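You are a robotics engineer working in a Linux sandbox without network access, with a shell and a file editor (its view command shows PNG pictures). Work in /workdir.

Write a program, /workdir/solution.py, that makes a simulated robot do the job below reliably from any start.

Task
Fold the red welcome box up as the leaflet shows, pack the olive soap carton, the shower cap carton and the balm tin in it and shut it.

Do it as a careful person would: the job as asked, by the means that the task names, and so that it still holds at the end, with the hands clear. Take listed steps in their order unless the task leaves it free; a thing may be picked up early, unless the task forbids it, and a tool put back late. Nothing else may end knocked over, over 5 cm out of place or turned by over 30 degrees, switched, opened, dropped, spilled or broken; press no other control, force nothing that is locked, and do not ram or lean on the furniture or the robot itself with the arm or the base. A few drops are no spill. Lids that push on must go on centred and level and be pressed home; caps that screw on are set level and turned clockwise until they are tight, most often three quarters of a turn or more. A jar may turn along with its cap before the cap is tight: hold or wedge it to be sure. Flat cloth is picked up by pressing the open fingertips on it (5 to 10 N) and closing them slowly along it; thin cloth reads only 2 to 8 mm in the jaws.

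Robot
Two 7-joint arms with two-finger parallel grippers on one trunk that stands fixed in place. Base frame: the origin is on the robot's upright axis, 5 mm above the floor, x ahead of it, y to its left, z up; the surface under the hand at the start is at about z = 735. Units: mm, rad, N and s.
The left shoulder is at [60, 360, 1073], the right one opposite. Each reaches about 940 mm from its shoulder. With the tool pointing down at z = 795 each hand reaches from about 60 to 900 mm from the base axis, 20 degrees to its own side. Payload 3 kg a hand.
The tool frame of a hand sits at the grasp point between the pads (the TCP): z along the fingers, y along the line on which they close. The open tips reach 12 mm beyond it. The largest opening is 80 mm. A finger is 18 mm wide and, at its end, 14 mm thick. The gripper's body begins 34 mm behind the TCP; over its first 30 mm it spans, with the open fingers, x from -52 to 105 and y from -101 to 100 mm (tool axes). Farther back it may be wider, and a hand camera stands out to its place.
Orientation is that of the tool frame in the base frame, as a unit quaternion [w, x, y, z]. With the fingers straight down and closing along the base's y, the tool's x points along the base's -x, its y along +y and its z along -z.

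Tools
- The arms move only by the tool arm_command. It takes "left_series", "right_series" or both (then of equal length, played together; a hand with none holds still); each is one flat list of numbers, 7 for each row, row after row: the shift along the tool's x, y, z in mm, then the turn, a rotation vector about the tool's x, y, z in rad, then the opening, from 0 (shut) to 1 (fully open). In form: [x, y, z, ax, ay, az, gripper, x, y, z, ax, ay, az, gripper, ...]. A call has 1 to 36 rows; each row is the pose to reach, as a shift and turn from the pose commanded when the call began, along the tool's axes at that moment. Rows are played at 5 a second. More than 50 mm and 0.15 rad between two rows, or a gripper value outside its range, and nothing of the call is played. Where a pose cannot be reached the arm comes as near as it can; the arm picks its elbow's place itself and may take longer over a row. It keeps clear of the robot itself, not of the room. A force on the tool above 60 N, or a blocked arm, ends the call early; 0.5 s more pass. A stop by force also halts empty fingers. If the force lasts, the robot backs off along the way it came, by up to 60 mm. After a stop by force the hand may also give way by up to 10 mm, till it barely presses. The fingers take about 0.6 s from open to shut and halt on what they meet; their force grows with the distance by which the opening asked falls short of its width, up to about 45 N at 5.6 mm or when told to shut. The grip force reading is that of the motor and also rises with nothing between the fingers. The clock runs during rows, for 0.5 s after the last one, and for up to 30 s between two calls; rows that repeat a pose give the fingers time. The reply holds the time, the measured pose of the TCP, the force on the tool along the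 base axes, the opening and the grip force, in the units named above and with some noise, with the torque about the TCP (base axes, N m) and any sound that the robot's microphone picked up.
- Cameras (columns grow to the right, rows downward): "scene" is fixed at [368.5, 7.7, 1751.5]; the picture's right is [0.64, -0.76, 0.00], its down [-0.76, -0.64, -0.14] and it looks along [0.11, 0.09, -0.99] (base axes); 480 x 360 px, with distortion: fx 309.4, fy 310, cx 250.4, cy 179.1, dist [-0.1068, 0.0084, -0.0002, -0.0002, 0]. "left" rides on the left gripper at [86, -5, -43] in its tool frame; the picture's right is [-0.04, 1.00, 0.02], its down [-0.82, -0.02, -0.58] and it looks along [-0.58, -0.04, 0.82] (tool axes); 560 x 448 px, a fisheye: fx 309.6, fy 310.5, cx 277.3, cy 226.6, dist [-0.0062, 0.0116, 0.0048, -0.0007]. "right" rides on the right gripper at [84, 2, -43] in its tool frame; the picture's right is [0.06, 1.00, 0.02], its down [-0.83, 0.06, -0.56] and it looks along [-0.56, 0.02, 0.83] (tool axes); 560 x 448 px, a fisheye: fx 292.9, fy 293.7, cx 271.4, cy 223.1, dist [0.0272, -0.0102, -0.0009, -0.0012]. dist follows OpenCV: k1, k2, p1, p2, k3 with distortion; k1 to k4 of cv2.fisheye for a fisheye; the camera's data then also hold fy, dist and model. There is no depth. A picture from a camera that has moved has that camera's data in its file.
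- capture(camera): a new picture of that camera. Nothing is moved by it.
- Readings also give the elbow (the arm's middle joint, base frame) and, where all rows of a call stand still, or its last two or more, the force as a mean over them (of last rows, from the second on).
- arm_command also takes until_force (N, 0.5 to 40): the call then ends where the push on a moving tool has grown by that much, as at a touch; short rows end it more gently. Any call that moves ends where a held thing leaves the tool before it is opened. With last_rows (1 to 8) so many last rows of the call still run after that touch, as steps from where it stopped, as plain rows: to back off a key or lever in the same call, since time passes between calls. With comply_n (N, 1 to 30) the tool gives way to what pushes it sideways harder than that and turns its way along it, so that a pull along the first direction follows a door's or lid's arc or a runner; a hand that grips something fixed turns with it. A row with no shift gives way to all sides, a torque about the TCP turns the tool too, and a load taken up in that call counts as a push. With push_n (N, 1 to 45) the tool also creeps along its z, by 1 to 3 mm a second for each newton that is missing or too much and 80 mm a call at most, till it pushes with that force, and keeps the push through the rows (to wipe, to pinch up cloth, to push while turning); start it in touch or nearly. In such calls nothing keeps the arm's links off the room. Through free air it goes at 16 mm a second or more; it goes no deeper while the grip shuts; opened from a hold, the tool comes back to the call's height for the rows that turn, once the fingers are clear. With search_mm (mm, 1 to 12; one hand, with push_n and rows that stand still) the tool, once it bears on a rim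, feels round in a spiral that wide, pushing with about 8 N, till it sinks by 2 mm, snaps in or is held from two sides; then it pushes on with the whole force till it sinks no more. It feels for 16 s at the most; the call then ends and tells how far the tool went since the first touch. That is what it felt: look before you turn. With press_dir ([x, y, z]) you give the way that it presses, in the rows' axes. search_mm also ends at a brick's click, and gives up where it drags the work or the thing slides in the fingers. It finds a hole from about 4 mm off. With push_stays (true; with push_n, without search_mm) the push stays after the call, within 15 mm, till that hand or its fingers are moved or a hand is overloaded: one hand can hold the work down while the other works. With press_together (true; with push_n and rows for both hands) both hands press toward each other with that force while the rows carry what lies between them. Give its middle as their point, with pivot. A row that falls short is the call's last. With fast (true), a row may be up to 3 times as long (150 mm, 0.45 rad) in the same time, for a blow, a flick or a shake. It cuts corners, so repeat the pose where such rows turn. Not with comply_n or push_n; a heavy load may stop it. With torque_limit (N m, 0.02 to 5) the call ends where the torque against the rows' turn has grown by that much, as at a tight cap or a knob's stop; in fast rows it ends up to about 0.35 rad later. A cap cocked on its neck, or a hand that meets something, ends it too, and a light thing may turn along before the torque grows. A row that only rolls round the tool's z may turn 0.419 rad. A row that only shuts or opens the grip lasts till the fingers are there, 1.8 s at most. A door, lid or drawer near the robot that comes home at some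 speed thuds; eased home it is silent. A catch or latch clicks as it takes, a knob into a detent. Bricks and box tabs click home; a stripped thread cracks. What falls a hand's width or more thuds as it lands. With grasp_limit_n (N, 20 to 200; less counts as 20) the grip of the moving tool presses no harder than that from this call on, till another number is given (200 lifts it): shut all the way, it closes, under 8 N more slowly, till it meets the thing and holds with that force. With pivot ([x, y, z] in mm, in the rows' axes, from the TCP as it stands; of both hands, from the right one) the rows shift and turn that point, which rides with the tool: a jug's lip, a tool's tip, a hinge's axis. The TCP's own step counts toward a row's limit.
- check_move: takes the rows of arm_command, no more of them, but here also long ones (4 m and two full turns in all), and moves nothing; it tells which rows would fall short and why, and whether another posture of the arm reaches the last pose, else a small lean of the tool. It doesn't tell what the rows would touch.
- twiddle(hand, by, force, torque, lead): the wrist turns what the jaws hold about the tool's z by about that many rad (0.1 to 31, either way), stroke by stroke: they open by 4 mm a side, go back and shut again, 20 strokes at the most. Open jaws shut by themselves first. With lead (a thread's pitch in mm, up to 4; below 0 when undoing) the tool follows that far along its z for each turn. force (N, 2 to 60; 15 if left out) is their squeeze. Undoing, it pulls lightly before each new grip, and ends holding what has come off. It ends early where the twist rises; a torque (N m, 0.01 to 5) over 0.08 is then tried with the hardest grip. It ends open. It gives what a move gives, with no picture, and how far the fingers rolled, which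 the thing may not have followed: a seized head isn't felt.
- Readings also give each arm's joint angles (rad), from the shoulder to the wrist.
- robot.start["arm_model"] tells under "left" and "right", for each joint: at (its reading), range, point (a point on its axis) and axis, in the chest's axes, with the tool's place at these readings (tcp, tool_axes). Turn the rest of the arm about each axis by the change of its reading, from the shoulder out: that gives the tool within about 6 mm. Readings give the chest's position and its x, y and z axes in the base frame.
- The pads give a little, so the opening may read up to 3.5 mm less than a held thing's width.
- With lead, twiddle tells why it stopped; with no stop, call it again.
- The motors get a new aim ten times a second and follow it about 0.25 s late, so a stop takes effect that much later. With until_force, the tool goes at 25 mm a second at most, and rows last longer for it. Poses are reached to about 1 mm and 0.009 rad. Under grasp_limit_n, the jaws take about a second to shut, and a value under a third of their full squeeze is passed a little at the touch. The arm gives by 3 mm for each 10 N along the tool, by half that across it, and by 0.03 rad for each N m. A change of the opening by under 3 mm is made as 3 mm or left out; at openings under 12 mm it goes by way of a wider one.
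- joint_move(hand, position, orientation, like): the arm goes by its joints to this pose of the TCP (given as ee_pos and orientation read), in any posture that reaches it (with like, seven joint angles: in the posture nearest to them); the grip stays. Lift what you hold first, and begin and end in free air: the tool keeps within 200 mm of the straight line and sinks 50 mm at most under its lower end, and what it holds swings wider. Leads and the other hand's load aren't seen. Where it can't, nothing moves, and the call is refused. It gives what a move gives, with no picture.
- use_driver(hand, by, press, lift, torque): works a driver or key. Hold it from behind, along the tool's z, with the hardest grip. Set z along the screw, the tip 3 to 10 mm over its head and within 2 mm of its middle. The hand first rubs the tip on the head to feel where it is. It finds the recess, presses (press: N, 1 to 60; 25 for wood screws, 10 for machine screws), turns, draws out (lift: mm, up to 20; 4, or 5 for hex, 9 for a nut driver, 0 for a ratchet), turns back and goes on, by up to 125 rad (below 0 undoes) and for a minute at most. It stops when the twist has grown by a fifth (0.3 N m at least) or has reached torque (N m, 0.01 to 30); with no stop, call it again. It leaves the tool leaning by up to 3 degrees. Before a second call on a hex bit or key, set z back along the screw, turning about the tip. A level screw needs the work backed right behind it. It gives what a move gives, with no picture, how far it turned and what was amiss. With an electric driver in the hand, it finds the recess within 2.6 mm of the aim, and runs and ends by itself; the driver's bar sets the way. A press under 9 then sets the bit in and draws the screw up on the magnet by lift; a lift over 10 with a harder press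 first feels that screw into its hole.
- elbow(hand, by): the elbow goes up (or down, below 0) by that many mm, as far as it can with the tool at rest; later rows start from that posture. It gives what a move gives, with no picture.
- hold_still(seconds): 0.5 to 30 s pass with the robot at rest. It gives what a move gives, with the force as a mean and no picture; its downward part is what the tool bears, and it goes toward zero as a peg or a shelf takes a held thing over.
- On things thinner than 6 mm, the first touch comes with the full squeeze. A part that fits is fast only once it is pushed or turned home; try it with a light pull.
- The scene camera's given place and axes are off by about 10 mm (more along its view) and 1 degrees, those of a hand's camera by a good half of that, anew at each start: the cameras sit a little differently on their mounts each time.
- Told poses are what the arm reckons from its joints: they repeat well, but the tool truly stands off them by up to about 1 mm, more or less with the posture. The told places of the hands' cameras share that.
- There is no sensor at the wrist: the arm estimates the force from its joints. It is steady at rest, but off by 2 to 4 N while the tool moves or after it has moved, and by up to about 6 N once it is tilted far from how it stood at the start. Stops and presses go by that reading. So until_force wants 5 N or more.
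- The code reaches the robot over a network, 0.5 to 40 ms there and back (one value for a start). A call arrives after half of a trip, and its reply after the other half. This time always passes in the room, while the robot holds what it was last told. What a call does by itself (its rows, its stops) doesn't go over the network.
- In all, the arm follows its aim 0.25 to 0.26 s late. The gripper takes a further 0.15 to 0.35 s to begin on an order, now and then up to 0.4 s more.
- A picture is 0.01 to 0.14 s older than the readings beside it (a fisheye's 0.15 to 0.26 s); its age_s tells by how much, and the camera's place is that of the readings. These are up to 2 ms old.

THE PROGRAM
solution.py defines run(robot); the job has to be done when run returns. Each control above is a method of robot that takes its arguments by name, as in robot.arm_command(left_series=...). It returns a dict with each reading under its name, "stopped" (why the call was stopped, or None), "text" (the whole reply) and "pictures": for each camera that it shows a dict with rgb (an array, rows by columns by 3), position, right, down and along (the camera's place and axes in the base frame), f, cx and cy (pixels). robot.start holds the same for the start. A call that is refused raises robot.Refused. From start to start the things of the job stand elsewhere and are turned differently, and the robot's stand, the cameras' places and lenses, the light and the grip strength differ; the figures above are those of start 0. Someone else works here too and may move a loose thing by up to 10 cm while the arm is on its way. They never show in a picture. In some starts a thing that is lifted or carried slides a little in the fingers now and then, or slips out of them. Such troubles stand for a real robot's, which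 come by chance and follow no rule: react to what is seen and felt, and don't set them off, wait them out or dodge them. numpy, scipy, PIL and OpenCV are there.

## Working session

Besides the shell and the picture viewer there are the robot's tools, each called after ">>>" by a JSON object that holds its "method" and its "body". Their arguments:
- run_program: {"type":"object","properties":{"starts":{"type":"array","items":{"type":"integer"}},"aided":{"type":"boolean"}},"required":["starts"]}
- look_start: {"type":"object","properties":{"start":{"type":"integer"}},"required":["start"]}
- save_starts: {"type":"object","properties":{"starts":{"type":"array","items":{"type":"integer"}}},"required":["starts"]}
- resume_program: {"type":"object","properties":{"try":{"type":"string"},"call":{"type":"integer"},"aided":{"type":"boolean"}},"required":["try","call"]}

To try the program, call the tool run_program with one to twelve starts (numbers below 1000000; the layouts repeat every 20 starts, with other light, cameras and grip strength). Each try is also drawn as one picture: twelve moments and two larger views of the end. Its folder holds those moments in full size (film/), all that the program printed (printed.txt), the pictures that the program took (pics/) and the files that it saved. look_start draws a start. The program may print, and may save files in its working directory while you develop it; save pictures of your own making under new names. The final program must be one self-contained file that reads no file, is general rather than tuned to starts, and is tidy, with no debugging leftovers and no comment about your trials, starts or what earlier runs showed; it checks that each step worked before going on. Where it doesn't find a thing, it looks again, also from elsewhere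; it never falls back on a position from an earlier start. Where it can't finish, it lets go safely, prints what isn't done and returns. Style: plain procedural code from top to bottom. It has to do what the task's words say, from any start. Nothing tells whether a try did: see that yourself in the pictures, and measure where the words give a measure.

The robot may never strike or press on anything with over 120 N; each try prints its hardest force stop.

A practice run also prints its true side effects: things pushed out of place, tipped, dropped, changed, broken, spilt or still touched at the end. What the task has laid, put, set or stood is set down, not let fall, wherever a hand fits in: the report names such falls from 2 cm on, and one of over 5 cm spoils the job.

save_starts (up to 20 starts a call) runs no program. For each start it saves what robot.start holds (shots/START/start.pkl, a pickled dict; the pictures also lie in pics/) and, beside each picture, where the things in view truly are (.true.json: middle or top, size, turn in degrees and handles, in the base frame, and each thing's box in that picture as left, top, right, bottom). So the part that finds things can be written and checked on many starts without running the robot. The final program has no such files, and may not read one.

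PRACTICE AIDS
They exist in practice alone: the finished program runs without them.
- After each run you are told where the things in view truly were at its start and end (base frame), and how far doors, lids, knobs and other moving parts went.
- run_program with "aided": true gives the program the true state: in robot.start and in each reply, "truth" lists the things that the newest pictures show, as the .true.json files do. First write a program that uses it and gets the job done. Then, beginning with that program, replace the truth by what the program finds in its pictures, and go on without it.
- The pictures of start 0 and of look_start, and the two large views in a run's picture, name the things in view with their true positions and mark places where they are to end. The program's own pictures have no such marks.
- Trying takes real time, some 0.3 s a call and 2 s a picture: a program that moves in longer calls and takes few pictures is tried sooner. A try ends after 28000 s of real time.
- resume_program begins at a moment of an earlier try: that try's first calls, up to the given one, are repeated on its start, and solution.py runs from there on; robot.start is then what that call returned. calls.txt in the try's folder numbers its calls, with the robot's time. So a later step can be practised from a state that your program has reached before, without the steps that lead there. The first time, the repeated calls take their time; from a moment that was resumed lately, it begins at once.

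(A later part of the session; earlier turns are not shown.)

```bash
cd /workdir && wc -l src/* && cat src/10_head.py src/20_geom.py src/30_motion.py
```

```text
  112 src/10_head.py
   83 src/20_geom.py
  178 src/30_motion.py
  264 src/40_see.py
  179 src/50_place.py
  359 src/60_fold.py
  234 src/70_pack.py
   93 src/80_shut.py
   60 src/90_run.py
 1562 total
"""Fold the red welcome box as its leaflet shows, pack the three toiletries in it and shut it.

Lengths are in mm, angles in degrees and forces in N.  The box frame has its origin on the table
under the middle of the base; u runs toward the box's right side, v toward the lid and z up.
A hand's pose is (middle of the fingertips, rotation matrix, opening).
"""
import re

import cv2
import numpy as np
from scipy import ndimage
from scipy.optimize import least_squares
from scipy.spatial.transform import Rotation

HANDS = ("left", "right")
SIDE = {"left": 1, "right": -1}
SHOULDER = {"left": np.array([60.0, 360.0]), "right": np.array([60.0, -360.0])}
MID_HEADING = {"left": 110.0, "right": 260.0}
PARKED = {"left": (470.0, 360.0), "right": (450.0, -235.0)}
ELBOW_TUCK = {"left": 0.0, "right": 30.0}
RIGHTMOST = -120.0
DOWN = np.diag([1.0, -1.0, -1.0])
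UP = np.array([0.0, 0.0, 1.0])
TABLE = 735.0
TIP = 12.0
CARD = 3.0
DOUBLE_WALL = 10.2
FLOOR = 3.5
GRIP_HEIGHT = 6.5
BITE = 4.5
CELL = 4.0
MAP_X = np.arange(100.0, 1050.0, CELL)
MAP_Y = np.arange(-500.0, 800.0, CELL)


def mirrored(outline):
    return [(-u, v) for u, v in outline[::-1]]


def symmetric(half):
    return half + mirrored(half)


def around(outline):
    """Points all along an outline, so close together that no other thing fits between them."""
    sides = zip(np.array(outline, float), np.roll(outline, -1, axis=0))
    return [point for start, end in sides for point in np.linspace(start, end, int(np.linalg.norm(end - start) / 40) + 1, endpoint=False)]


def clear(points, room):
    return [(u, v, room, -np.inf) for u, v in points]


def backed(points, depth):
    return [(u, v, -np.inf, depth) for u, v in points]


SIDE_WALL = [(86.5, -63.1), (137.7, -63.1), (137.7, 63.1), (86.5, 63.1)]
FRONT_EAR = [(89.5, -123.1), (126.2, -123.1), (136.2, -103.1), (136.2, -63.1), (89.5, -63.1)]
BACK_EAR = [(89.5, 63.1), (136.2, 63.1), (136.2, 101.1), (126.2, 121.1), (89.5, 121.1)]
WING = [(82.3, 125.0), (96.3, 132.5), (106.3, 141.5), (116.3, 155.5), (126.3, 174.5), (126.3, 220.5), (82.3, 235.5)]

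# name: (parent, a point of the crease, the way from the crease into the panel, outline in the flat blank)
PANELS = {
    "base": (None, (0, 0), (0, 0), symmetric([(86.5, -66.6), (86.5, 66.6)])),
    "side+": ("base", (86.5, 0), (1, 0), SIDE_WALL),
    "side-": ("base", (-86.5, 0), (-1, 0), mirrored(SIDE_WALL)),
    "front ear+": ("side+", (0, -63.1), (0, -1), FRONT_EAR),
    "front ear-": ("side-", (0, -63.1), (0, -1), mirrored(FRONT_EAR)),
    "back ear+": ("side+", (0, 63.1), (0, 1), BACK_EAR),
    "back ear-": ("side-", (0, 63.1), (0, 1), mirrored(BACK_EAR)),
    "front wall": ("base", (0, -66.6), (0, -1), symmetric([(87.5, -117.6), (87.5, -66.6)])),
    "wall top": ("front wall", (0, -117.6), (0, -1), symmetric([(87.5, -124.4), (87.5, -117.6)])),
    "inner wall": ("wall top", (0, -124.4), (0, -1), symmetric([(81.0, -174.0), (83.7, -124.4)])),
    "back wall": ("base", (0, 66.6), (0, 1), symmetric([(87.5, 66.6), (87.5, 117.5)])),
    "lid": ("back wall", (0, 117.5), (0, 1), symmetric([(83.8, 117.5), (83.8, 240.6)])),
    "wing+": ("lid", (82.3, 0), (1, 0), WING),
    "wing-": ("lid", (-82.3, 0), (-1, 0), mirrored(WING)),
    "flap": ("lid", (0, 240.6), (0, 1), symmetric([(78.0, 240.6), (66.0, 285.5)])),
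}
EARS = [name for name in PANELS if "ear" in name]
MARK = {1: "+", -1: "-"}

LID_RIM = [(88, 117), (126, 175), (126, 220), (66, 286)]
FLAT_NEEDS = clear(around(symmetric([(86, -176), (136, -123), (136, 121)] + LID_RIM[2:])), 34) + backed([(0, 55)], 55)
CHANNEL_NEEDS = clear(around(symmetric([(88, -176)] + LID_RIM)), 22) + backed([(0, 55)], 55)
TRAY_NEEDS = clear(around(symmetric([(88, -70)] + LID_RIM)), 22) + backed([(0, 55)], 55)
TIPPED_NEEDS = clear(around(symmetric([(88, -45)] + LID_RIM[:3] + [(78, 260)])), 22) + backed([(0, 120)], 55)

# job: (the box's turns, the best first; the room and table that the box needs; what the hands need; where the wrists get to)
STATIONS = {
    "walls": ((65, 55, 75, 85), FLAT_NEEDS, clear([(-211, -76), (211, 76), (-168, 0)], 24) + clear([(276, -31), (242, 117), (220, -90)], -15) + backed(symmetric([(60, 25)]), 25),
              {"left": [(180, 35), (140, 75), (110, -110)], "right": [(-130, -35), (-110, -110), (-110, 110), (-94, 0)]}),
    "front": ((15, -10, 0, 25, 35, 45), CHANNEL_NEEDS, clear([(-24, -262), (24, -194)], 34) + clear([(195, 60)], 0) + backed([(-87, -66)], 60),
              {"left": [(86, 123), (86, -170)], "right": [(0, -228), (30, -60)]}),
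    "back": ((5, -10, 15, 25, 35), TRAY_NEEDS, clear([(195, -60), (195, 150)], 0) + backed([(-40, 66), (0, 180)], 50),
             {"left": [(86, -170), (86, 280), (0, 400), (0, 136)], "right": [(-150, 80)]}),
    "wings": ((70, 60, 80, 50, 40), TIPPED_NEEDS, clear([(-200, 121), (200, 273), (-158, 197)], 24) + clear([(265, 166), (231, 314)], -15) + backed(symmetric([(46, 230)]), 25),
              {"left": [(170, 230), (110, 230), (0, 245)], "right": [(-170, 165), (-100, 165)]}),
    "lid": ((10, -10, 0, 20, 30, 40), TRAY_NEEDS, clear([(86, -120), (130, 0)], 5) + clear([(188, -110)], -20) + backed([(0, 0), (0, 150)], 60) + backed([(-87, -66)], 0),
            {"left": [(-28, 400), (-28, 50), (0, 350)], "right": [(55, 0), (0, -180)]}),
}

# name: (usual size, hue as an angle in the plane of tints, its place along u in the box)
ITEMS = {"olive soap carton": ((62, 42, 20), 243, -3), "shower cap carton": ((60, 40, 18), 125, -52), "balm tin": ((44, 44, 18), 305, 49)}
FRAIL = "shower cap carton"
WHITE_AGAINST_TABLE = np.array([0.25, 0.0])
TROUBLES = {"stopped": "a hand met something on its way", "short": "a hand could not reach its place", "lost": "the held thing slipped out"}

state = {}


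# ---------------------------------------------------------------- geometry

def sind(angle):
    return np.sin(np.radians(angle))


def cosd(angle):
    return np.cos(np.radians(angle))


def wrap(angle, middle=0.0):
    return (angle - middle + 180.0) % 360.0 - 180.0 + middle


def bearing(way):
    return np.degrees(np.arctan2(way[1], way[0]))


def level(heading):
    return np.array([cosd(heading), sind(heading), 0.0])


def turn(axis, angle):
    return cv2.Rodrigues(np.asarray(axis, float) * np.radians(angle))[0]


def attitude(heading, lean=(0.0, 0.0)):
    """A hand that points down, its camera toward `heading`, its wrist leaning by `lean` along the two level axes."""
    return turn((-lean[1], lean[0], 0.0), 1.0) @ turn(UP, heading) @ DOWN


def heading_and_lean(hand, rotation):
    """The inverse of attitude(), with the heading in the range that this hand's wrist can turn through."""
    wrist = -rotation[:, 2]
    sideways = np.hypot(wrist[0], wrist[1])
    lean = wrist[:2] / max(sideways, 1e-9) * np.degrees(np.arctan2(sideways, wrist[2]))
    upright = turn((lean[1], -lean[0], 0.0), 1.0) @ rotation
    return np.array([wrap(bearing(upright[:, 0]), MID_HEADING[hand]), lean[0], lean[1]])


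def to_world(point, box=None):
    box = box or state["box"]
    return np.asarray(point, float) @ turn(UP, box["yaw"]).T + [box["x"], box["y"], box["z"]]


def to_box(point):
    box = state["box"]
    return (np.asarray(point, float) - [box["x"], box["y"], box["z"]]) @ turn(UP, box["yaw"])


def pose(point, rotation, opening, spot=(0.0, 0.0, 0.0)):
    """The hand's pose that puts `spot` of the fingers (tool axes) on `point`; point and rotation in the box frame."""
    return to_world(np.asarray(point, float) - rotation @ np.asarray(spot, float)), turn(UP, state["box"]["yaw"]) @ rotation, opening


def shifted(start, by, opening=None):
    return start[0] + by, start[1], start[2] if opening is None else opening


def backward(distance):
    return distance * level(state["box"]["yaw"] + 90)


def panel_frames(box):
    """For each panel the rotation and shift that take it from the flat blank (mid-card at z = 0) into the world."""
    rotation = turn(UP, box["yaw"]) @ turn((-1, 0, 0), box["tipped"])
    pivot = np.array([0.0, 66.6, 0.0])
    frames = {"base": (rotation, to_world(pivot + UP * CARD / 2, box) - rotation @ pivot)}
    for name, (parent, crease, way, _) in PANELS.items():
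        if parent:
            rotation, shift = frames[parent]
            folded = rotation @ turn((way[1], -way[0], 0), box[name])
            point = np.array([crease[0], crease[1], 0.0])
            frames[name] = (folded, shift + (rotation - folded) @ point)
    return frames


def panel_point(name, u, v, above=0.0):
    """Where a point of the flat blank is now, in the box frame."""
    rotation, shift = panel_frames(state["box"])[name]
    return to_box(rotation @ np.array([u, v, above]) + shift)


# ---------------------------------------------------------------- moving

def measured(hand):
    reply = state["reply"]
    w, x, y, z = reply[hand + "_orientation"]
    rotation = Rotation.from_quat([x, y, z, w]).as_matrix()
    return np.array(reply[hand + "_ee_pos"]) + TIP * rotation[:, 2], rotation, reply[hand + "_gripper_width"]


def force_on(hand):
    return np.array(state["reply"][hand + "_contact_force"])


def send(rows, **options):
    """Play poses (per hand, equally many) as rows.  Tells how it ended: "done", "stopped", "short" or "lost".

    Card that folds away between open jaws ends a call as a lost thing would, so the rows go on after such a stop.
    """
    first = 0
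    while first < len(next(iter(rows.values()))):
        series = {}
        for hand, poses in rows.items():
            tip, axes, _ = state[hand]
            numbers = []
            for point, rotation, opening in poses[first:first + 36]:
                numbers += list(axes.T @ (point - TIP * rotation[:, 2] - tip + TIP * axes[:, 2]))
                numbers += list(Rotation.from_matrix(axes.T @ rotation).as_rotvec())
                numbers.append(np.clip(opening / 80.0, 0.0, 1.0))
            series[hand + "_series"] = [float(number) for number in numbers]
        reply = state["reply"] = state["robot"].arm_command(**series, **options)
        state["clicks"] += reply["text"].count("click")
        short = [hand for hand in rows if hand + " hand out of reach" in reply["text"]]
        for hand, poses in rows.items():
            begin, end = state[hand], poses[first:first + 36][-1]
            if hand in short or "now the measured one" in reply["text"]:
                state[hand] = measured(hand)[:2] + (end[2],)
            elif reply["stopped"]:
                state[hand] = nearest_on_path([begin] + poses[first:first + 36], measured(hand)[0])
            else:
                state[hand] = end
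        if "left the tool" in (reply["stopped"] or ""):
            if state["carrying"] or any(hand + " hand" in reply["stopped"] and state[hand][2] == 0 for hand in HANDS):
                state["carrying"] = False
                return "lost"
            first += int(re.search(r"row (\d+)", reply["stopped"]).group(1))
        elif reply["stopped"] or short:
            return "stopped" if reply["stopped"] else "short"
        else:
            first += 36
    return "done"


def nearest_on_path(poses, point):
    feet = []
    for begin, end in zip(poses, poses[1:]):
        way = end[0] - begin[0]
        feet.append((begin[0] + way * np.clip((point - begin[0]) @ way / max(way @ way, 1e-9), 0, 1), end[1], end[2]))
    return min(feet, key=lambda foot: np.linalg.norm(foot[0] - point))


def follow(paths, speed=200.0, spin=38.0, wait=0, **options):
    """Lead the hands through their waypoints together, at `speed` mm/s and `spin` degrees/s at most."""
    rows = {hand: [] for hand in paths}
    last = {hand: state[hand] for hand in paths}
    for index in range(max(len(path) for path in paths.values())):
        goal = {hand: path[min(index, len(path) - 1)] for hand, path in paths.items()}
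        begin = {hand: heading_and_lean(hand, last[hand][1]) for hand in paths}
        change = {hand: heading_and_lean(hand, goal[hand][1]) - begin[hand] for hand in paths}
        seconds = max(max(np.linalg.norm(goal[hand][0] - last[hand][0]) / speed, np.linalg.norm(change[hand]) / spin) for hand in paths)
        steps = max(1, int(np.ceil(5 * seconds - 0.05)))
        for hand in paths:
            for part in np.arange(1, steps + 1) / steps:
                angles = begin[hand] + part * change[hand]
                rows[hand].append((last[hand][0] + part * (goal[hand][0] - last[hand][0]), attitude(angles[0], angles[1:]), goal[hand][2]))
        last = goal
    return send({hand: poses + poses[-1:] * wait for hand, poses in rows.items()}, **options)


def move(paths, **options):
    """Like follow(), for moves that have to get to their end."""
    outcome = follow(paths, **options)
    if outcome != "done":
        raise RuntimeError(TROUBLES[outcome])


def pause(seconds):
    state["reply"] = state["robot"].hold_still(seconds=seconds)


def set_jaws(hand, opening, **options):
    follow({hand: [shifted(state[hand], 0.0, opening)]}, wait=2, **options)
    return measured(hand)[2]


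def settle(hands):
    """For hands at rest in free air: bring the pose that is kept for them into line with their readings."""
    for hand in hands:
        error = measured(hand)[0] - state[hand][0]
        state[hand] = shifted(state[hand], error * (1.0 if np.linalg.norm(error) > 2.5 else 0.3))


def rise(hands, height=70.0):
    move({hand: [shifted(state[hand], (height - 5) * UP), shifted(state[hand], height * UP)] for hand in hands}, speed=150, wait=1)
    settle(hands)


def travel(goals, height):
    """Go up to `height` above the table, across, and down to the goals, the last bit slowly and by feel."""
    across, down = {}, {}
    for hand, goal in goals.items():
        top = max(state["box"]["z"] + height, goal[0][2])
        across[hand] = [shifted(state[hand], UP * max(0.0, top - state[hand][0][2])), shifted(goal, UP * (top - goal[0][2]))]
        if top > goal[0][2]:
            across[hand].append(shifted(goal, UP * min(20.0, top - goal[0][2])))
            down[hand] = [goal]
    move(across, wait=1)
    settle(goals)
    if down:
        move(down, speed=25, until_force=15)


def feel(ways, force=6.0, speed=10.0):
    """Move hands along their ways until one of them touches.  Tells whether it did."""
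    return follow({hand: [shifted(state[hand], way)] for hand, way in ways.items()}, speed=speed, until_force=force) == "stopped"


def push_down(hand, force):
    """Go down, step by step, till the hand bears on something with this force."""
    for _ in range(10):
        missing = force - force_on(hand)[2]
        if missing < 2 or follow({hand: [shifted(state[hand], -min(8.0, 1 + 0.45 * missing) * UP)]}, speed=20, wait=1) != "done":
            break


def usual_posture(hand, goal):
    """Rough joint angles for a pose.  Where the right arm reaches far, its elbow is tucked in, off the room's walls."""
    way = goal[0][:2] - SHOULDER[hand]
    swing, tuck = bearing(way), np.interp(np.linalg.norm(way), [450, 580], [0, ELBOW_TUCK[hand]])
    return np.radians([swing + tuck, 6, -tuck, 120, 0, 50, swing + 180 - heading_and_lean(hand, goal[1])[0]])


def swing_to(hand, goal):
    """Go to a pose in free air by the joints, into the usual posture."""
    tip, rotation, _ = goal
    try:
        state["reply"] = state["robot"].joint_move(hand=hand, position=(tip - TIP * rotation[:, 2]).tolist(), like=usual_posture(hand, goal).tolist(),
                                                   orientation=np.roll(Rotation.from_matrix(rotation).as_quat(), 1).tolist())
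        state[hand] = measured(hand)
    except state["robot"].Refused:
        note('refused')
        travel({hand: goal}, 0)
    if state["reply"]["stopped"]:
        raise RuntimeError(TROUBLES["stopped"])


def untwist(hands):
    """Bring arms whose joints have wandered back into their usual posture."""
    for hand in hands:
        if np.abs(state["reply"][hand + "_joint angles"] - usual_posture(hand, state[hand]))[[0, 2, 4]].max() > 0.4:
            swing_to(hand, state[hand])


def park():
    """Take the open hands up to their own sides."""
    goals = {hand: (np.append(PARKED[hand], state["box"]["z"] + 270), attitude(180), 80) for hand in HANDS}
    swing_to("right", goals["right"])
    travel(goals, 270)
    untwist(["left"])


def hold_down(hand, force, by=np.zeros(3)):
    """Press on what the fingertips touch, shifting them by `by`, and keep pressing."""
    for _ in range(2):
        down = [float(number) for number in state[hand][1].T @ -UP]
        follow({hand: [shifted(state[hand], by)]}, speed=10.0, wait=5, push_n=force, push_stays=True, press_dir=down)
        by = 0.17 * force_on(hand) * [1, 1, 0]
```

```bash
cd /workdir && cat src/50_place.py src/60_fold.py
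```

```text
# ---------------------------------------------------------------- finding the blank and turning it to the hands

def within_reach(hand, point, reach=740.0):
    way = np.append(point[:2] - SHOULDER[hand], 0.0)
    return point + way * (np.clip(np.linalg.norm(way), 300.0, reach) / np.linalg.norm(way) - 1)


def survey():
    """Find the blank, fit the cameras' mounts to it and map the table."""
    for x, y in ((460, 240), (560, 330), (420, 60)):
        move({"left": [(np.array([x, y, TABLE + 340]), attitude(180, (20, 0)), 80)],
              "right": [(np.array([400, -200, TABLE + 320]), attitude(200), 80)]})
        views = snap(HANDS)
        box = find_blank(views, TABLE)
        if box:
            break
    else:
        raise RuntimeError("the flat box was not found")
    middle = to_world((0, 40, 290), box)
    for left, right, lean in ((120, 290, 0), (60, 200, 0), (90, 245, 30)):
        move({"left": [(within_reach("left", middle + (150 - 4 * lean) * level(left)), attitude(left, -lean * level(left)), 80)],
              "right": [(within_reach("right", middle + (190 + 6 * lean) * level(right)), attitude(right), 80)]})
        views += snap(HANDS[::-1])
    state["box"], state["share"] = fit_box(views, box, {"x": 30, "y": 30, "z": 15, "yaw": 8}, (20, 10, 5, 3, 3), trim=True)
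    note('survey', state['share'], state["box"], state["trims"])
    map_table(views)


def blank_is_known():
    return state["share"] > 0.6


def crowding(places, yaw, needs):
    """For places (x, y) of the box: how far each (u, v, room, depth) of `needs` lacks room from other things and depth on the table."""
    needs = np.asarray(needs, float)
    points = np.asarray(places)[..., None, :] + needs[:, :2] @ turn(UP, yaw)[:2, :2].T
    return np.maximum(0.0, np.concatenate([needs[:, 2] - room_at(points), needs[:, 3] - on_table(points)], axis=-1))


def best_place(job):
    """The place for a job where the box and the hands have room and the wrists are in easy reach, away from the room's wall."""
    yaws, box_needs, hand_needs, wrists = STATIONS[job]
    places = np.mgrid[350:950:8.0, -100:500:8.0].reshape(2, -1).T
    options = []
    for yaw in yaws:
        costs = np.sum(crowding(places, yaw, box_needs + hand_needs) ** 2, axis=1) + 2 * abs(yaw - yaws[0])
        for hand in HANDS:
            for wrist in wrists[hand]:
                spots = places + turn(UP, yaw)[:2, :2] @ wrist
                reach = np.linalg.norm(spots - SHOULDER[hand], axis=1)
                costs += np.maximum((reach - 590) / 45, (560 - reach) / 55) ** 4 + (np.maximum(RIGHTMOST - spots[:, 1], 0) / 8) ** 2
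        options.append((costs.min(), *places[costs.argmin()], yaw))
    note('place', job, min(options))
    _, x, y, yaw = min(options)
    return {"x": x, "y": y, "yaw": wrap(yaw, state["box"]["yaw"])}


def sliding_way(goal, needs):
    """Places of the box from where it lies to the goal, clear of the other things."""
    box = state["box"]
    count = int(abs(goal["yaw"] - box["yaw"]) / 8 + np.hypot(goal["x"] - box["x"], goal["y"] - box["y"]) / 40) + 4
    straight = np.linspace([box["x"], box["y"], box["yaw"]], [goal["x"], goal["y"], goal["yaw"]], count)

    def places(bends):
        return [dict(box, x=x, y=y, yaw=yaw) for x, y, yaw in straight + np.pad(bends.reshape(-1, 2), ((1, 1), (0, 1)))]

    def costs(bends):
        steps = np.diff(np.pad(bends.reshape(-1, 2), ((1, 1), (0, 0))), axis=0)
        lacks = np.array([crowding((place["x"], place["y"]), place["yaw"], needs) for place in places(bends)])
        borne = np.linspace(lacks[0].max(), lacks[-1].max(), count)[:, None]
        return np.concatenate([0.5 * steps.ravel(), np.diff(steps, axis=0).ravel(), 2 * np.maximum(lacks - borne, 0).ravel()])

    return places(least_squares(costs, np.ones(2 * count - 4), x_scale=10.0, diff_step=0.01, max_nfev=30).x)


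def pushing_spots():
    """Where fingertips can move the flat blank: points, the ways into the card there, and which lie on its edge and not on its face."""
    _, points, ways = (part[::6] for part in rim_samples())
    points, inward = points * [1, 1, 0], np.cross(UP, ways)
    free = np.all([(first_hits(flat_blank(0, 0, 0, 0), 1e4 * UP, points + depth * inward + aside * ways)[0] >= 0) == (depth > 0)
                   for depth, width in ((4, 8), (-6, 18), (-30, 18)) for aside in (-width, width)], axis=0)
    points, inward = points[free], inward[free]
    return np.vstack([points, points + 22 * inward]), np.vstack([inward, inward]), np.repeat([True, False], len(points))


def pushing_heading(hand, inward):
    """In the box frame: the heading at which the hand lies along an edge, its camera away from the other hand."""
    usual = 180 - 45 * SIDE[hand] - state["box"]["yaw"]
    return (bearing(inward) - usual + 90) % 180 + usual - 90


def can_push(hand, point, inward, place):
    heading = pushing_heading(hand, inward)
    parts = to_world(point - 12 * inward + [[0, 0, 0], 110 * level(heading), 105 * level(heading + 90), 105 * level(heading - 90)], place)
    in_reach = 320 < np.linalg.norm(parts[0, :2] - SHOULDER[hand]) < 770 and abs(heading + place["yaw"] - MID_HEADING[hand]) < 135
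    return in_reach and on_table(parts[0]) > 12 and np.all(room_at(parts) > [22, -15, -15, -15])


def stays_on(spots, before, after):
    """For each pair of spots: whether fingers there take the blank from one place to the next without sliding along its edge."""
    points, inward, on_edge = spots
    middle, gyration = np.array([0.0, 50.0, 0.0]), 135.0
    push = (to_world(middle, after) - to_world(middle, before)) @ turn(UP, before["yaw"])
    twist = gyration * np.radians(after["yaw"] - before["yaw"])
    between, half = (points[:, None] + points) / 2 - middle, (points[:, None] - points) / 2
    length = np.linalg.norm(half, axis=-1, keepdims=True) + 1
    couple = np.cross(UP, half) * (gyration * twist - np.cross(between, push)[..., 2:]) / (2 * length ** 2)
    squeezes = np.linspace(-0.9, 0.9, 19)[:, None, None, None] * np.hypot(np.linalg.norm(push), twist) * half / length
    shares = couple + squeezes * np.outer(on_edge, on_edge)[..., None]
    left, right = (np.sum(force * way, axis=-1) > cosd(24) * np.linalg.norm(force, axis=-1)
                   for force, way in ((push / 2 + shares, inward[:, None]), (push / 2 - shares, inward)))
    return np.any((left | ~on_edge[:, None]) & (right | ~on_edge), axis=0)


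def best_push(way):
    """Each hand's spot for moving the blank far along its way, and the places gone through.  Fingers on its face may slip."""
    spots = points, inward, on_edge = pushing_spots()
    apart = points[:, None] - points
    going, steps = np.linalg.norm(apart, axis=-1) > 220, -1
    for before, place in zip([None] + way, way):
        going = going & np.outer(*([can_push(hand, *spot, place) for spot in zip(points, inward)] for hand in HANDS))
        going &= apart @ level(100 - place["yaw"]) > 130
        if before:
            going &= stays_on(spots, before, place)
        steps = steps + going
    sureness = np.where(on_edge, 1.0, 0.45)
    pair = np.unravel_index(np.argmax((steps + 0.2 * ndimage.uniform_filter(1.0 * steps)) * np.outer(sureness, sureness)), steps.shape)
    return {hand: [part[index] for part in spots] for hand, index in zip(HANDS, pair)}, way[:steps[pair] + 1]


def push_blank(spots, way):
    """Set the fingertips down at their spots and move the blank along the way."""
    if len(way) < 2:
        raise RuntimeError("the hands have no room to move the blank")
    rotations = {hand: attitude(pushing_heading(hand, inward)) for hand, (_, inward, _) in spots.items()}
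    travel({hand: pose(point - 15 * on_edge * inward + 12 * UP, rotations[hand], 0) for hand, (point, inward, on_edge) in spots.items()}, 120)
    paths = {}
    for hand, (point, inward, on_edge) in spots.items():
        if not feel({hand: -22 * UP}):
            raise RuntimeError("the table was not felt")
        tip = point - 8.5 * on_edge * inward + (to_box(measured(hand)[0])[2] + (1.0 if on_edge else -2.5)) * UP
        tips = [tip] * len(way) + [tip + 4 * UP - 6 * on_edge * inward]
        paths[hand] = [(to_world(tip, place), turn(UP, place["yaw"]) @ rotations[hand], 0) for tip, place in zip(tips, way + way[-1:])]
    note('push', [(np.round(p[:2]).tolist(), bool(e)) for p, _, e in spots.values()], round(way[-1]['yaw'] - way[0]['yaw']))
    move(paths, speed=20)
    state["box"] = way[-1]
    rise(HANDS)


def look(ranges, v=50.0):
    """Look at the box from both hands' sides and fit its place and the angles named in `ranges`."""
    box = state["box"]
    height = max(170.0, placed(box, *rim_samples()[:2])[:, 2].max() - box["z"] + 70)
    heading = np.clip(wrap(box["yaw"] + 10, 60), 45, 85)
    headings = {"left": heading, "right": heading + 170}
    travel({hand: (within_reach(hand, to_world((0, v, height)) + 150 * level(headings[hand])), attitude(headings[hand]), 80) for hand in HANDS}, height)
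    untwist(HANDS)
    views = state["views"] = snap(HANDS)
    rough, wrong = search_box(views, box, ranges)
    spreads = dict({"x": 20, "y": 20, "yaw": 8}, **{name: 8 for name in ranges})
    fits = [fit_box(views, guess, spreads) for guess in (box, rough)]
    state["box"], state["share"] = fits[0] if fits[0][1] > fits[1][1] - 0.03 else fits[1]
    seen(views, box, ranges, rough, wrong, fits)


def lies_ready():
    box, goal = state["box"], best_place("walls")
    return abs(goal["yaw"] - box["yaw"]) < 5 and np.hypot(goal["x"] - box["x"], goal["y"] - box["y"]) < 15


def lay_out():
    """Slide the flat blank to where both hands can work on its sides."""
    for _ in range(10):
        look({})
        if lies_ready():
            break
        push_blank(*best_push(sliding_way(best_place("walls"), FLAT_NEEDS)))


# ---------------------------------------------------------------- folding

def leading_corner(rotation, way, opening=0.0):
    """The outer corner of the fingertips (tool axes) that lies farthest along `way`."""
    corners = [np.array([x, y * (opening / 2 + 13), 0.0]) for x in (-8.5, 8.5) for y in (-1, 1)]
    return max(corners, key=lambda corner: rotation @ corner @ way)


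def facing_in(hand, lean=0.0):
    """A hand at its own side of the box, its camera and its wrist's lean pointing away from the other hand."""
    heading = 90 - 90 * SIDE[hand]
    return attitude(heading, lean * level(heading))


def press(hand, force, by=(0.0, 0.0, 0.0)):
    """Lower the fingertips onto the card under them and hold it down, drawing it by `by` (box frame)."""
    if not feel({hand: -20 * UP}):
        raise RuntimeError("the card was not under the holding hand")
    hold_down(hand, force, to_world(by) - to_world((0, 0, 0)))


def folding_pose(fold, angle, radius, lean=0.0):
    """A finger's corner on the outer face of a panel that stands at `angle` about a crease on the table."""
    outward = level(fold["outward"])
    rotation = attitude(fold["heading"], lean * outward)
    along, normal = cosd(angle) * outward + sind(angle) * UP, sind(angle) * outward - cosd(angle) * UP
    spot = leading_corner(rotation, -normal if angle > 90 else -outward, fold["opening"])
    return pose(fold["crease"] + UP * CARD / 2 + radius * along + normal * CARD / 2, rotation, fold["opening"], spot)


def before_edge(fold):
    return shifted(folding_pose(fold, 0, fold["width"] + 9), 7 * UP)


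def bite_edge(hand, fold, lifted):
    """Press a finger's upright corner into a flat panel's edge and lift that off the table, to the angle `lifted`."""
    outward = level(fold["outward"])
    if not feel({hand: -17 * UP}, speed=6) or to_box(measured(hand)[0])[2] > 4:
        raise RuntimeError("the table was not felt before the card's edge")
    fold["crease"] = fold["crease"] + UP * to_box(state[hand][0])[2]
    move({hand: [folding_pose(fold, 0, fold["width"] - BITE - 1)]}, speed=12)
    fold["crease"] = fold["crease"] + outward * (outward @ (to_box(measured(hand)[0]) - to_box(folding_pose(fold, 0, fold["width"])[0])))
    move({hand: [folding_pose(fold, angle, fold["width"] - BITE) for angle in np.linspace(0, lifted, 7)]}, speed=12)


def carry_over(hand, fold, final, dwell):
    """Carry a lifted panel on past upright to `final`, let the crease set, and let the panel come back."""
    angles = np.append(np.arange(36, final, 6), final)
    radii = np.interp(angles, [50, 100], [fold["width"] - BITE, 31])
    move({hand: [folding_pose(fold, angle, radius, np.interp(angle, [40, 110], [0, 15])) for angle, radius in zip(angles, radii)]}, speed=30)
    pause(dwell)
    move({hand: [folding_pose(fold, angle, 33, 15) for angle in np.linspace(final, 65, 7)]}, speed=60)


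def fold_up(hand, holder, panel, v, final, dwell):
    """Fold up this hand's side wall or wing, while the other hand holds down the panel that it hangs on."""
    sign = SIDE[hand]
    _, crease, _, outline = PANELS[panel + "+"]
    fold = {"crease": np.array([sign * crease[0], v, 0]), "width": max(u for u, _ in outline) - crease[0],
            "outward": 90 - 90 * sign, "heading": 55 - 90 * sign, "opening": 72}
    aside, lean = (50, 10) if panel == "side" else (44, 15)
    travel({holder: pose((-sign * aside, v, CARD + 10), facing_in(holder, lean), 50), hand: before_edge(fold)}, 90)
    press(holder, 26)
    bite_edge(hand, fold, 30)
    carry_over(hand, fold, final, dwell)
    rise([hand])
    rise([holder], 90)
    state["box"][panel + MARK[sign]] = 0.57 * final


def fold_sides():
    for hand, holder in (HANDS, HANDS[::-1]):
        if state["box"]["side" + MARK[SIDE[hand]]] < 75:
            fold_up(hand, holder, "side", 0, 149, 10)


def sides_stand():
    look({"side+": (0, 100), "side-": (0, 100)})
    return min(state["box"]["side+"], state["box"]["side-"]) >= 75


def on_side_wall(hand, v, lean):
    """A hold astride this hand's side wall, leaning toward the lid: (panel, point, rotation)."""
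    sign = SIDE[hand]
    return "side" + MARK[sign], (sign * 114, v, 0), turn((0, sign, 0), 90) @ attitude(90, (0, lean))


def on_flap():
    return "flap", (0, 262, 0), turn((-1, 0, 0), 90) @ DOWN


def holding(hold, box, opening):
    rotation, shift = panel_frames(box)[hold[0]]
    return rotation @ hold[1] + shift, rotation @ hold[2], opening


def pinch(hand, hold, height=100.0, opening=44.0):
    ready = holding(hold, state["box"], opening)
    travel({hand: shifted(ready, -36 * ready[1][:, 2])}, height)
    move({hand: [ready]}, speed=25, until_force=15)
    if not 0.2 < set_jaws(hand, 0, grasp_limit_n=200) < 6:
        raise RuntimeError("the card is not in the jaws")


def let_go(hand, opening=36, back=70):
    set_jaws(hand, opening)
    move({hand: [shifted(state[hand], -back * state[hand][1][:, 2])]}, speed=120)


def lead(hand, hold, stages):
    move({hand: [holding(hold, stage, 0) for stage in stages]}, speed=70, spin=21)
    state["box"] = stages[-1]


def carry(hand, hold, goal):
    """Tip or fold the box by the panel that the hand holds, till its angles are as `goal` says."""
    box = state["box"]
    count = 1 + int(max(abs(goal[key] - box[key]) for key in goal) / 8)
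    lead(hand, hold, [dict(box, **{key: box[key] + step / count * (goal[key] - box[key]) for key in goal}) for step in range(1, count + 1)])


def slide_to(job, hold):
    """Slide the box, by the panel that the left hand holds, to the best place for a job."""
    lead("left", hold, sliding_way(best_place(job), STATIONS[job][1])[1:])


def fold_ear(hand, end, final):
    """Sweep the ear at the front (end -1) or back (end 1) of this hand's side wall round to `final`.

    The fingers lean away from the ear, so that only their tips push it, low down, where it doesn't tilt the wall.
    """
    sign = SIDE[hand]
    crease = panel_point("side" + MARK[sign], sign * 104, end * 63.1)
    path = []
    for angle in np.append(-35, np.linspace(0, final, 15)):
        along, normal = np.array([-sign * sind(angle), end * cosd(angle), 0]), np.array([sign * cosd(angle), end * sind(angle), 0])
        rotation = attitude(90 - 90 * sign, (sign * np.interp(angle, [0, 90, 130, 160], [7, 18, 18, 6]), end * np.interp(angle, [0, 60, 100, 140], [5, 15, 15, 8])))
        spot = (np.interp(angle, [70, 110], [-8.5, 8.5]), sign * end * np.interp(angle, [0, 40], [3, 13]), 0)
        lift = np.interp(angle, [10, 90], [0, 12])
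        path.append(pose(crease + 40 * along + normal * CARD / 2 + lift * UP, rotation, 0, spot))
    travel({hand: path[0]}, 75)
    move({hand: path}, speed=60)
    pause(3)
    move({hand: path[:7:-2]}, speed=100)
    rise([hand], 55)
    state["box"][("front ear" if end < 0 else "back ear") + MARK[sign]] = 85.0


def fold_ears_of(hand, holder):
    hold = on_side_wall(holder, 0, 20)
    travel({hand: pose((SIDE[hand] * 170, -50, 100), facing_in(hand, 6), 0)}, 80)
    state["box"][hold[0]] = 73.0
    pinch(holder, hold)
    for end in (-1, 1):
        fold_ear(hand, end, 160)
    travel({hand: pose((SIDE[hand] * 190, 0, 100), facing_in(hand, 6), 0)}, 80)
    carry(holder, hold, {hold[0]: 92})
    let_go(holder)
    state["box"].update({hold[0]: 84.0, "side" + MARK[SIDE[hand]]: 74.0})


def fold_ears():
    for hand, holder in (HANDS[::-1], HANDS):
        if min(state["box"][name] for name in EARS if name.endswith(MARK[SIDE[hand]])) < 45:
            fold_ears_of(hand, holder)


def ears_are_in():
    look({name: (0, 100) for name in EARS + ["side+", "side-"]}, 20)
    return min(state["box"][name] for name in EARS) >= 45


def rolling_pose(fold, wall, roll, radius, heading, lean, opening=None):
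    """The inner finger on the inner wall's outer face, with the front wall at `wall` and the rest bent over by `roll`.

    Without an opening given, the outer finger lies against the upright front wall.
    """
    def way(angle):
        return np.array([0, -cosd(angle), sind(angle)])

    knuckle = UP * CARD / 2 + 51 * way(wall) + 6.8 * way(wall + min(0.83 * roll, 93))
    normal = way(wall + roll - 90)
    rotation = attitude(heading, lean * level(-90))
    corner = knuckle + radius * way(wall + roll) + normal * CARD / 2
    inner = corner - 13 * rotation[:, 1]
    if wall + roll > 120:
        inner += normal * max(0.0, (corner - inner) @ normal)
    if opening is None:
        opening = (inner[1] + 2) / cosd(lean)
    return pose(fold["crease"] + inner, rotation, opening, (8.5, opening / 2, 0))


def loosen_front(fold):
    """Lift the front wall by its edge till its crease gives a little, so that the edge stays off the table for a fingertip to get under it."""
    travel({"right": before_edge(fold)}, 90)
    bite_edge("right", fold, 12)
    move({"right": [folding_pose(fold, angle, fold["width"] - np.interp(angle, [12, 45], [BITE, 3])) for angle in range(15, 44, 4)]}, speed=25)


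def raise_front(fold):
    """Stand the front wall up against the ears."""
    travel({"right": before_edge(fold)}, 40)
    bite_edge("right", fold, 12)
    stages = [(18, 45, 145, 6), (25, 44.5, 145, 14), (32, 43.5, 145, 22), (42, 41, 150, 22), (54, 38, 160, 22), (64, 36, 170, 22),
              (74, 30, 180, 22), (80, 13, 180, 22), (90, 13, 180, 22)]
    move({"right": [rolling_pose(fold, wall, 0, radius, heading, lean, 70) for wall, radius, heading, lean in stages]}, speed=25, spin=15)


def crease_wall_top(fold):
    """Bend the top of the front wall over, pressing so close to it that its outer crease gives and not the inner one."""
    move({"right": [rolling_pose(fold, 90, roll, np.interp(roll, [30, 80], [13, 24]), 180, 22, 70) for roll in range(10, 91, 10)]}, speed=12)
    push_down("right", 16)
    pause(4)
    move({"right": [rolling_pose(fold, 90, roll, radius, 180, 22, 70) for roll, radius in ((60, 22), (68, 42), (90, 44))]}, speed=25)
    move({"right": [rolling_pose(fold, 90, 100, 44, 180, 22, opening) for opening in np.linspace(62, 43, 6)]}, speed=8, spin=12)


def regain_front(fold, wall, roll):
    """Bring a front wall that is creased, but has sprung back, upright again."""
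    fold["crease"] = fold["crease"] + [0, BITE, 0]
    path = [rolling_pose(fold, angle, roll, 44, 180, 22, 43) for angle in np.linspace(wall, 90, 8)]
    travel({"right": shifted(path[0], backward(-8) + 3 * UP)}, 110)
    move({"right": path}, speed=15, until_force=25)


def astride_front(fold, opening, height):
    return pose(fold["crease"] + [8.5, opening / 2 - 2, height], attitude(180), opening)


def roll_front(fold):
    """Roll the inner wall down over the ears, and take it and the front wall deep into the jaws."""
    let_go("left", 30, 130)
    move({"right": [rolling_pose(fold, 90, roll, radius, 180, lean) for roll, radius, lean in np.linspace((100, 44, 22), (150, 37, 0), 11)]}, speed=10, spin=10, until_force=30)
    move({"right": [astride_front(fold, *stage) for stage in ((32, 24), (38, 20), (40, 12))]}, speed=10, wait=2, until_force=30)
    move({"right": [astride_front(fold, opening, 12) for opening in range(36, 11, -4)]}, speed=5)


def squeeze_front(tries):
    """Squeeze the inner wall against the ears, with a new grip each time that it sticks on the floor.  Tells whether it is there."""
    for _ in range(tries - 1):
        width = set_jaws("right", 0, grasp_limit_n=200)
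        if width < 1.5 * CARD:
            raise RuntimeError("the front wall is not in the jaws")
        if width < DOUBLE_WALL:
            return True
        set_jaws("right", width + 7)
    return set_jaws("right", 0) < DOUBLE_WALL


def lock_front(fold):
    """Bring the inner wall over its slots and push it down with the palm, gripping lightly, till both tabs click home."""
    state["clicks"] = 0
    for loose, gripped in ((9, 35), (15, 42), (20, 45), (20, 45), (15, 45)):
        if squeeze_front(5):
            follow({"right": [astride_front(fold, 14, 12)]}, wait=2)
            push_down("right", loose)
            squeeze_front(3)
            set_jaws("right", 0, grasp_limit_n=20)
            push_down("right", gripped)
        follow({"right": [astride_front(fold, 20, 12)]}, wait=2)
        if state["clicks"] > 1:
            push_down("right", 25)
            break
    follow({"right": [shifted(astride_front(fold, 40, 14), 0.0, 60)]}, wait=2)
    rise(["right"], 100)
    state["box"].update({name: 90.0 for name in ("front wall", "wall top", "inner wall", "side+", "side-", "front ear+", "front ear-")})


def fold_front():
    fold = {"crease": np.array([20.0, -66.6, 0]), "width": 107.4, "outward": -90, "heading": 145, "opening": 70}
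    hold = on_side_wall("left", 34, 28)
    travel({"right": pose((-160, -140, 150), attitude(180), 70)}, 150)
    state["box"]["side+"] = 90.0
    pinch("left", hold)
    slide_to("front", hold)
    roll = state["box"]["wall top"] + state["box"]["inner wall"]
    if roll > 80:
        regain_front(fold, state["box"]["front wall"], min(roll, 120))
    else:
        loosen_front(dict(fold))
        raise_front(fold)
        crease_wall_top(fold)
    roll_front(fold)
    lock_front(fold)


def front_is_locked():
    look({name: (0, 90) for name in (["front wall"] if state["clicks"] else ["front wall", "wall top", "inner wall", "side+", "side-"])}, 20)
    return state["clicks"] > 0 and state["box"]["front wall"] > 80


def fold_back():
    """Tip the tray over its back crease, so that the table folds the back wall, and set it down again."""
    hold = on_side_wall("left", -25, -35)
    park()
    pinch("left", hold)
    slide_to("back", hold)
    carry("left", hold, {"tipped": 92, "back wall": 92})
    pause(6)
    carry("left", hold, {"tipped": 0, "back wall": 52})
    let_go("left", 30, 100)


def back_is_creased():
    look({"back wall": (0, 70)}, 80)
    return state["box"]["back wall"] > 25


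def fold_flap():
    """Take the raised lid by its flap, lay it flat, bend the flap over and turn the wings toward the hands."""
    park()
    pinch("left", on_flap(), 230)
    carry("left", on_flap(), {"tipped": state["box"]["back wall"], "lid": 0, "flap": 90})
    carry("left", on_flap(), {"flap": 116})
    pause(4)
    carry("left", on_flap(), {"flap": 88})
    slide_to("wings", on_flap())
    let_go("left", 56)
    state["box"]["flap"] = 70.0


def is_turned_for(job):
    return min(abs(wrap(state["box"]["yaw"] - yaw)) for yaw in STATIONS[job][0]) < 15


def flap_is_bent():
    look({"back wall": (0, 70), "tipped": (0, 70), "flap": (0, 100)}, 150)
    return state["box"]["flap"] > 45 and abs(state["box"]["back wall"] - state["box"]["tipped"]) < 6 and is_turned_for("wings")


def fold_wings():
    for hand, holder in (HANDS, HANDS[::-1]):
        if state["box"]["wing" + MARK[SIDE[hand]]] < 82:
            fold_up(hand, holder, "wing", 197, 162, 5)


def wings_stand():
    look({"back wall": (0, 70), "tipped": (0, 70), "flap": (0, 100), "wing+": (0, 115), "wing-": (0, 115)}, 150)
    return min(state["box"]["wing+"], state["box"]["wing-"]) >= 82


def set_tray_down():
    """Turn the box by its flap so that its front is toward the right hand, and rock it back onto its base."""
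    park()
    state["box"]["flap"] = 86.0
    pinch("left", on_flap(), 150, 60)
    slide_to("lid", on_flap())
    carry("left", on_flap(), {"tipped": 0, "flap": 70})
    let_go("left")


def stands_on_base():
    look({"back wall": (0, 70), "tipped": (0, 70), "flap": (0, 100)}, 80)
    upright = state["box"]["tipped"] < 5
    if upright:
        state["box"].update({"back wall": state["box"]["back wall"] - state["box"]["tipped"], "tipped": 0.0})
    return upright and is_turned_for("lid")
```

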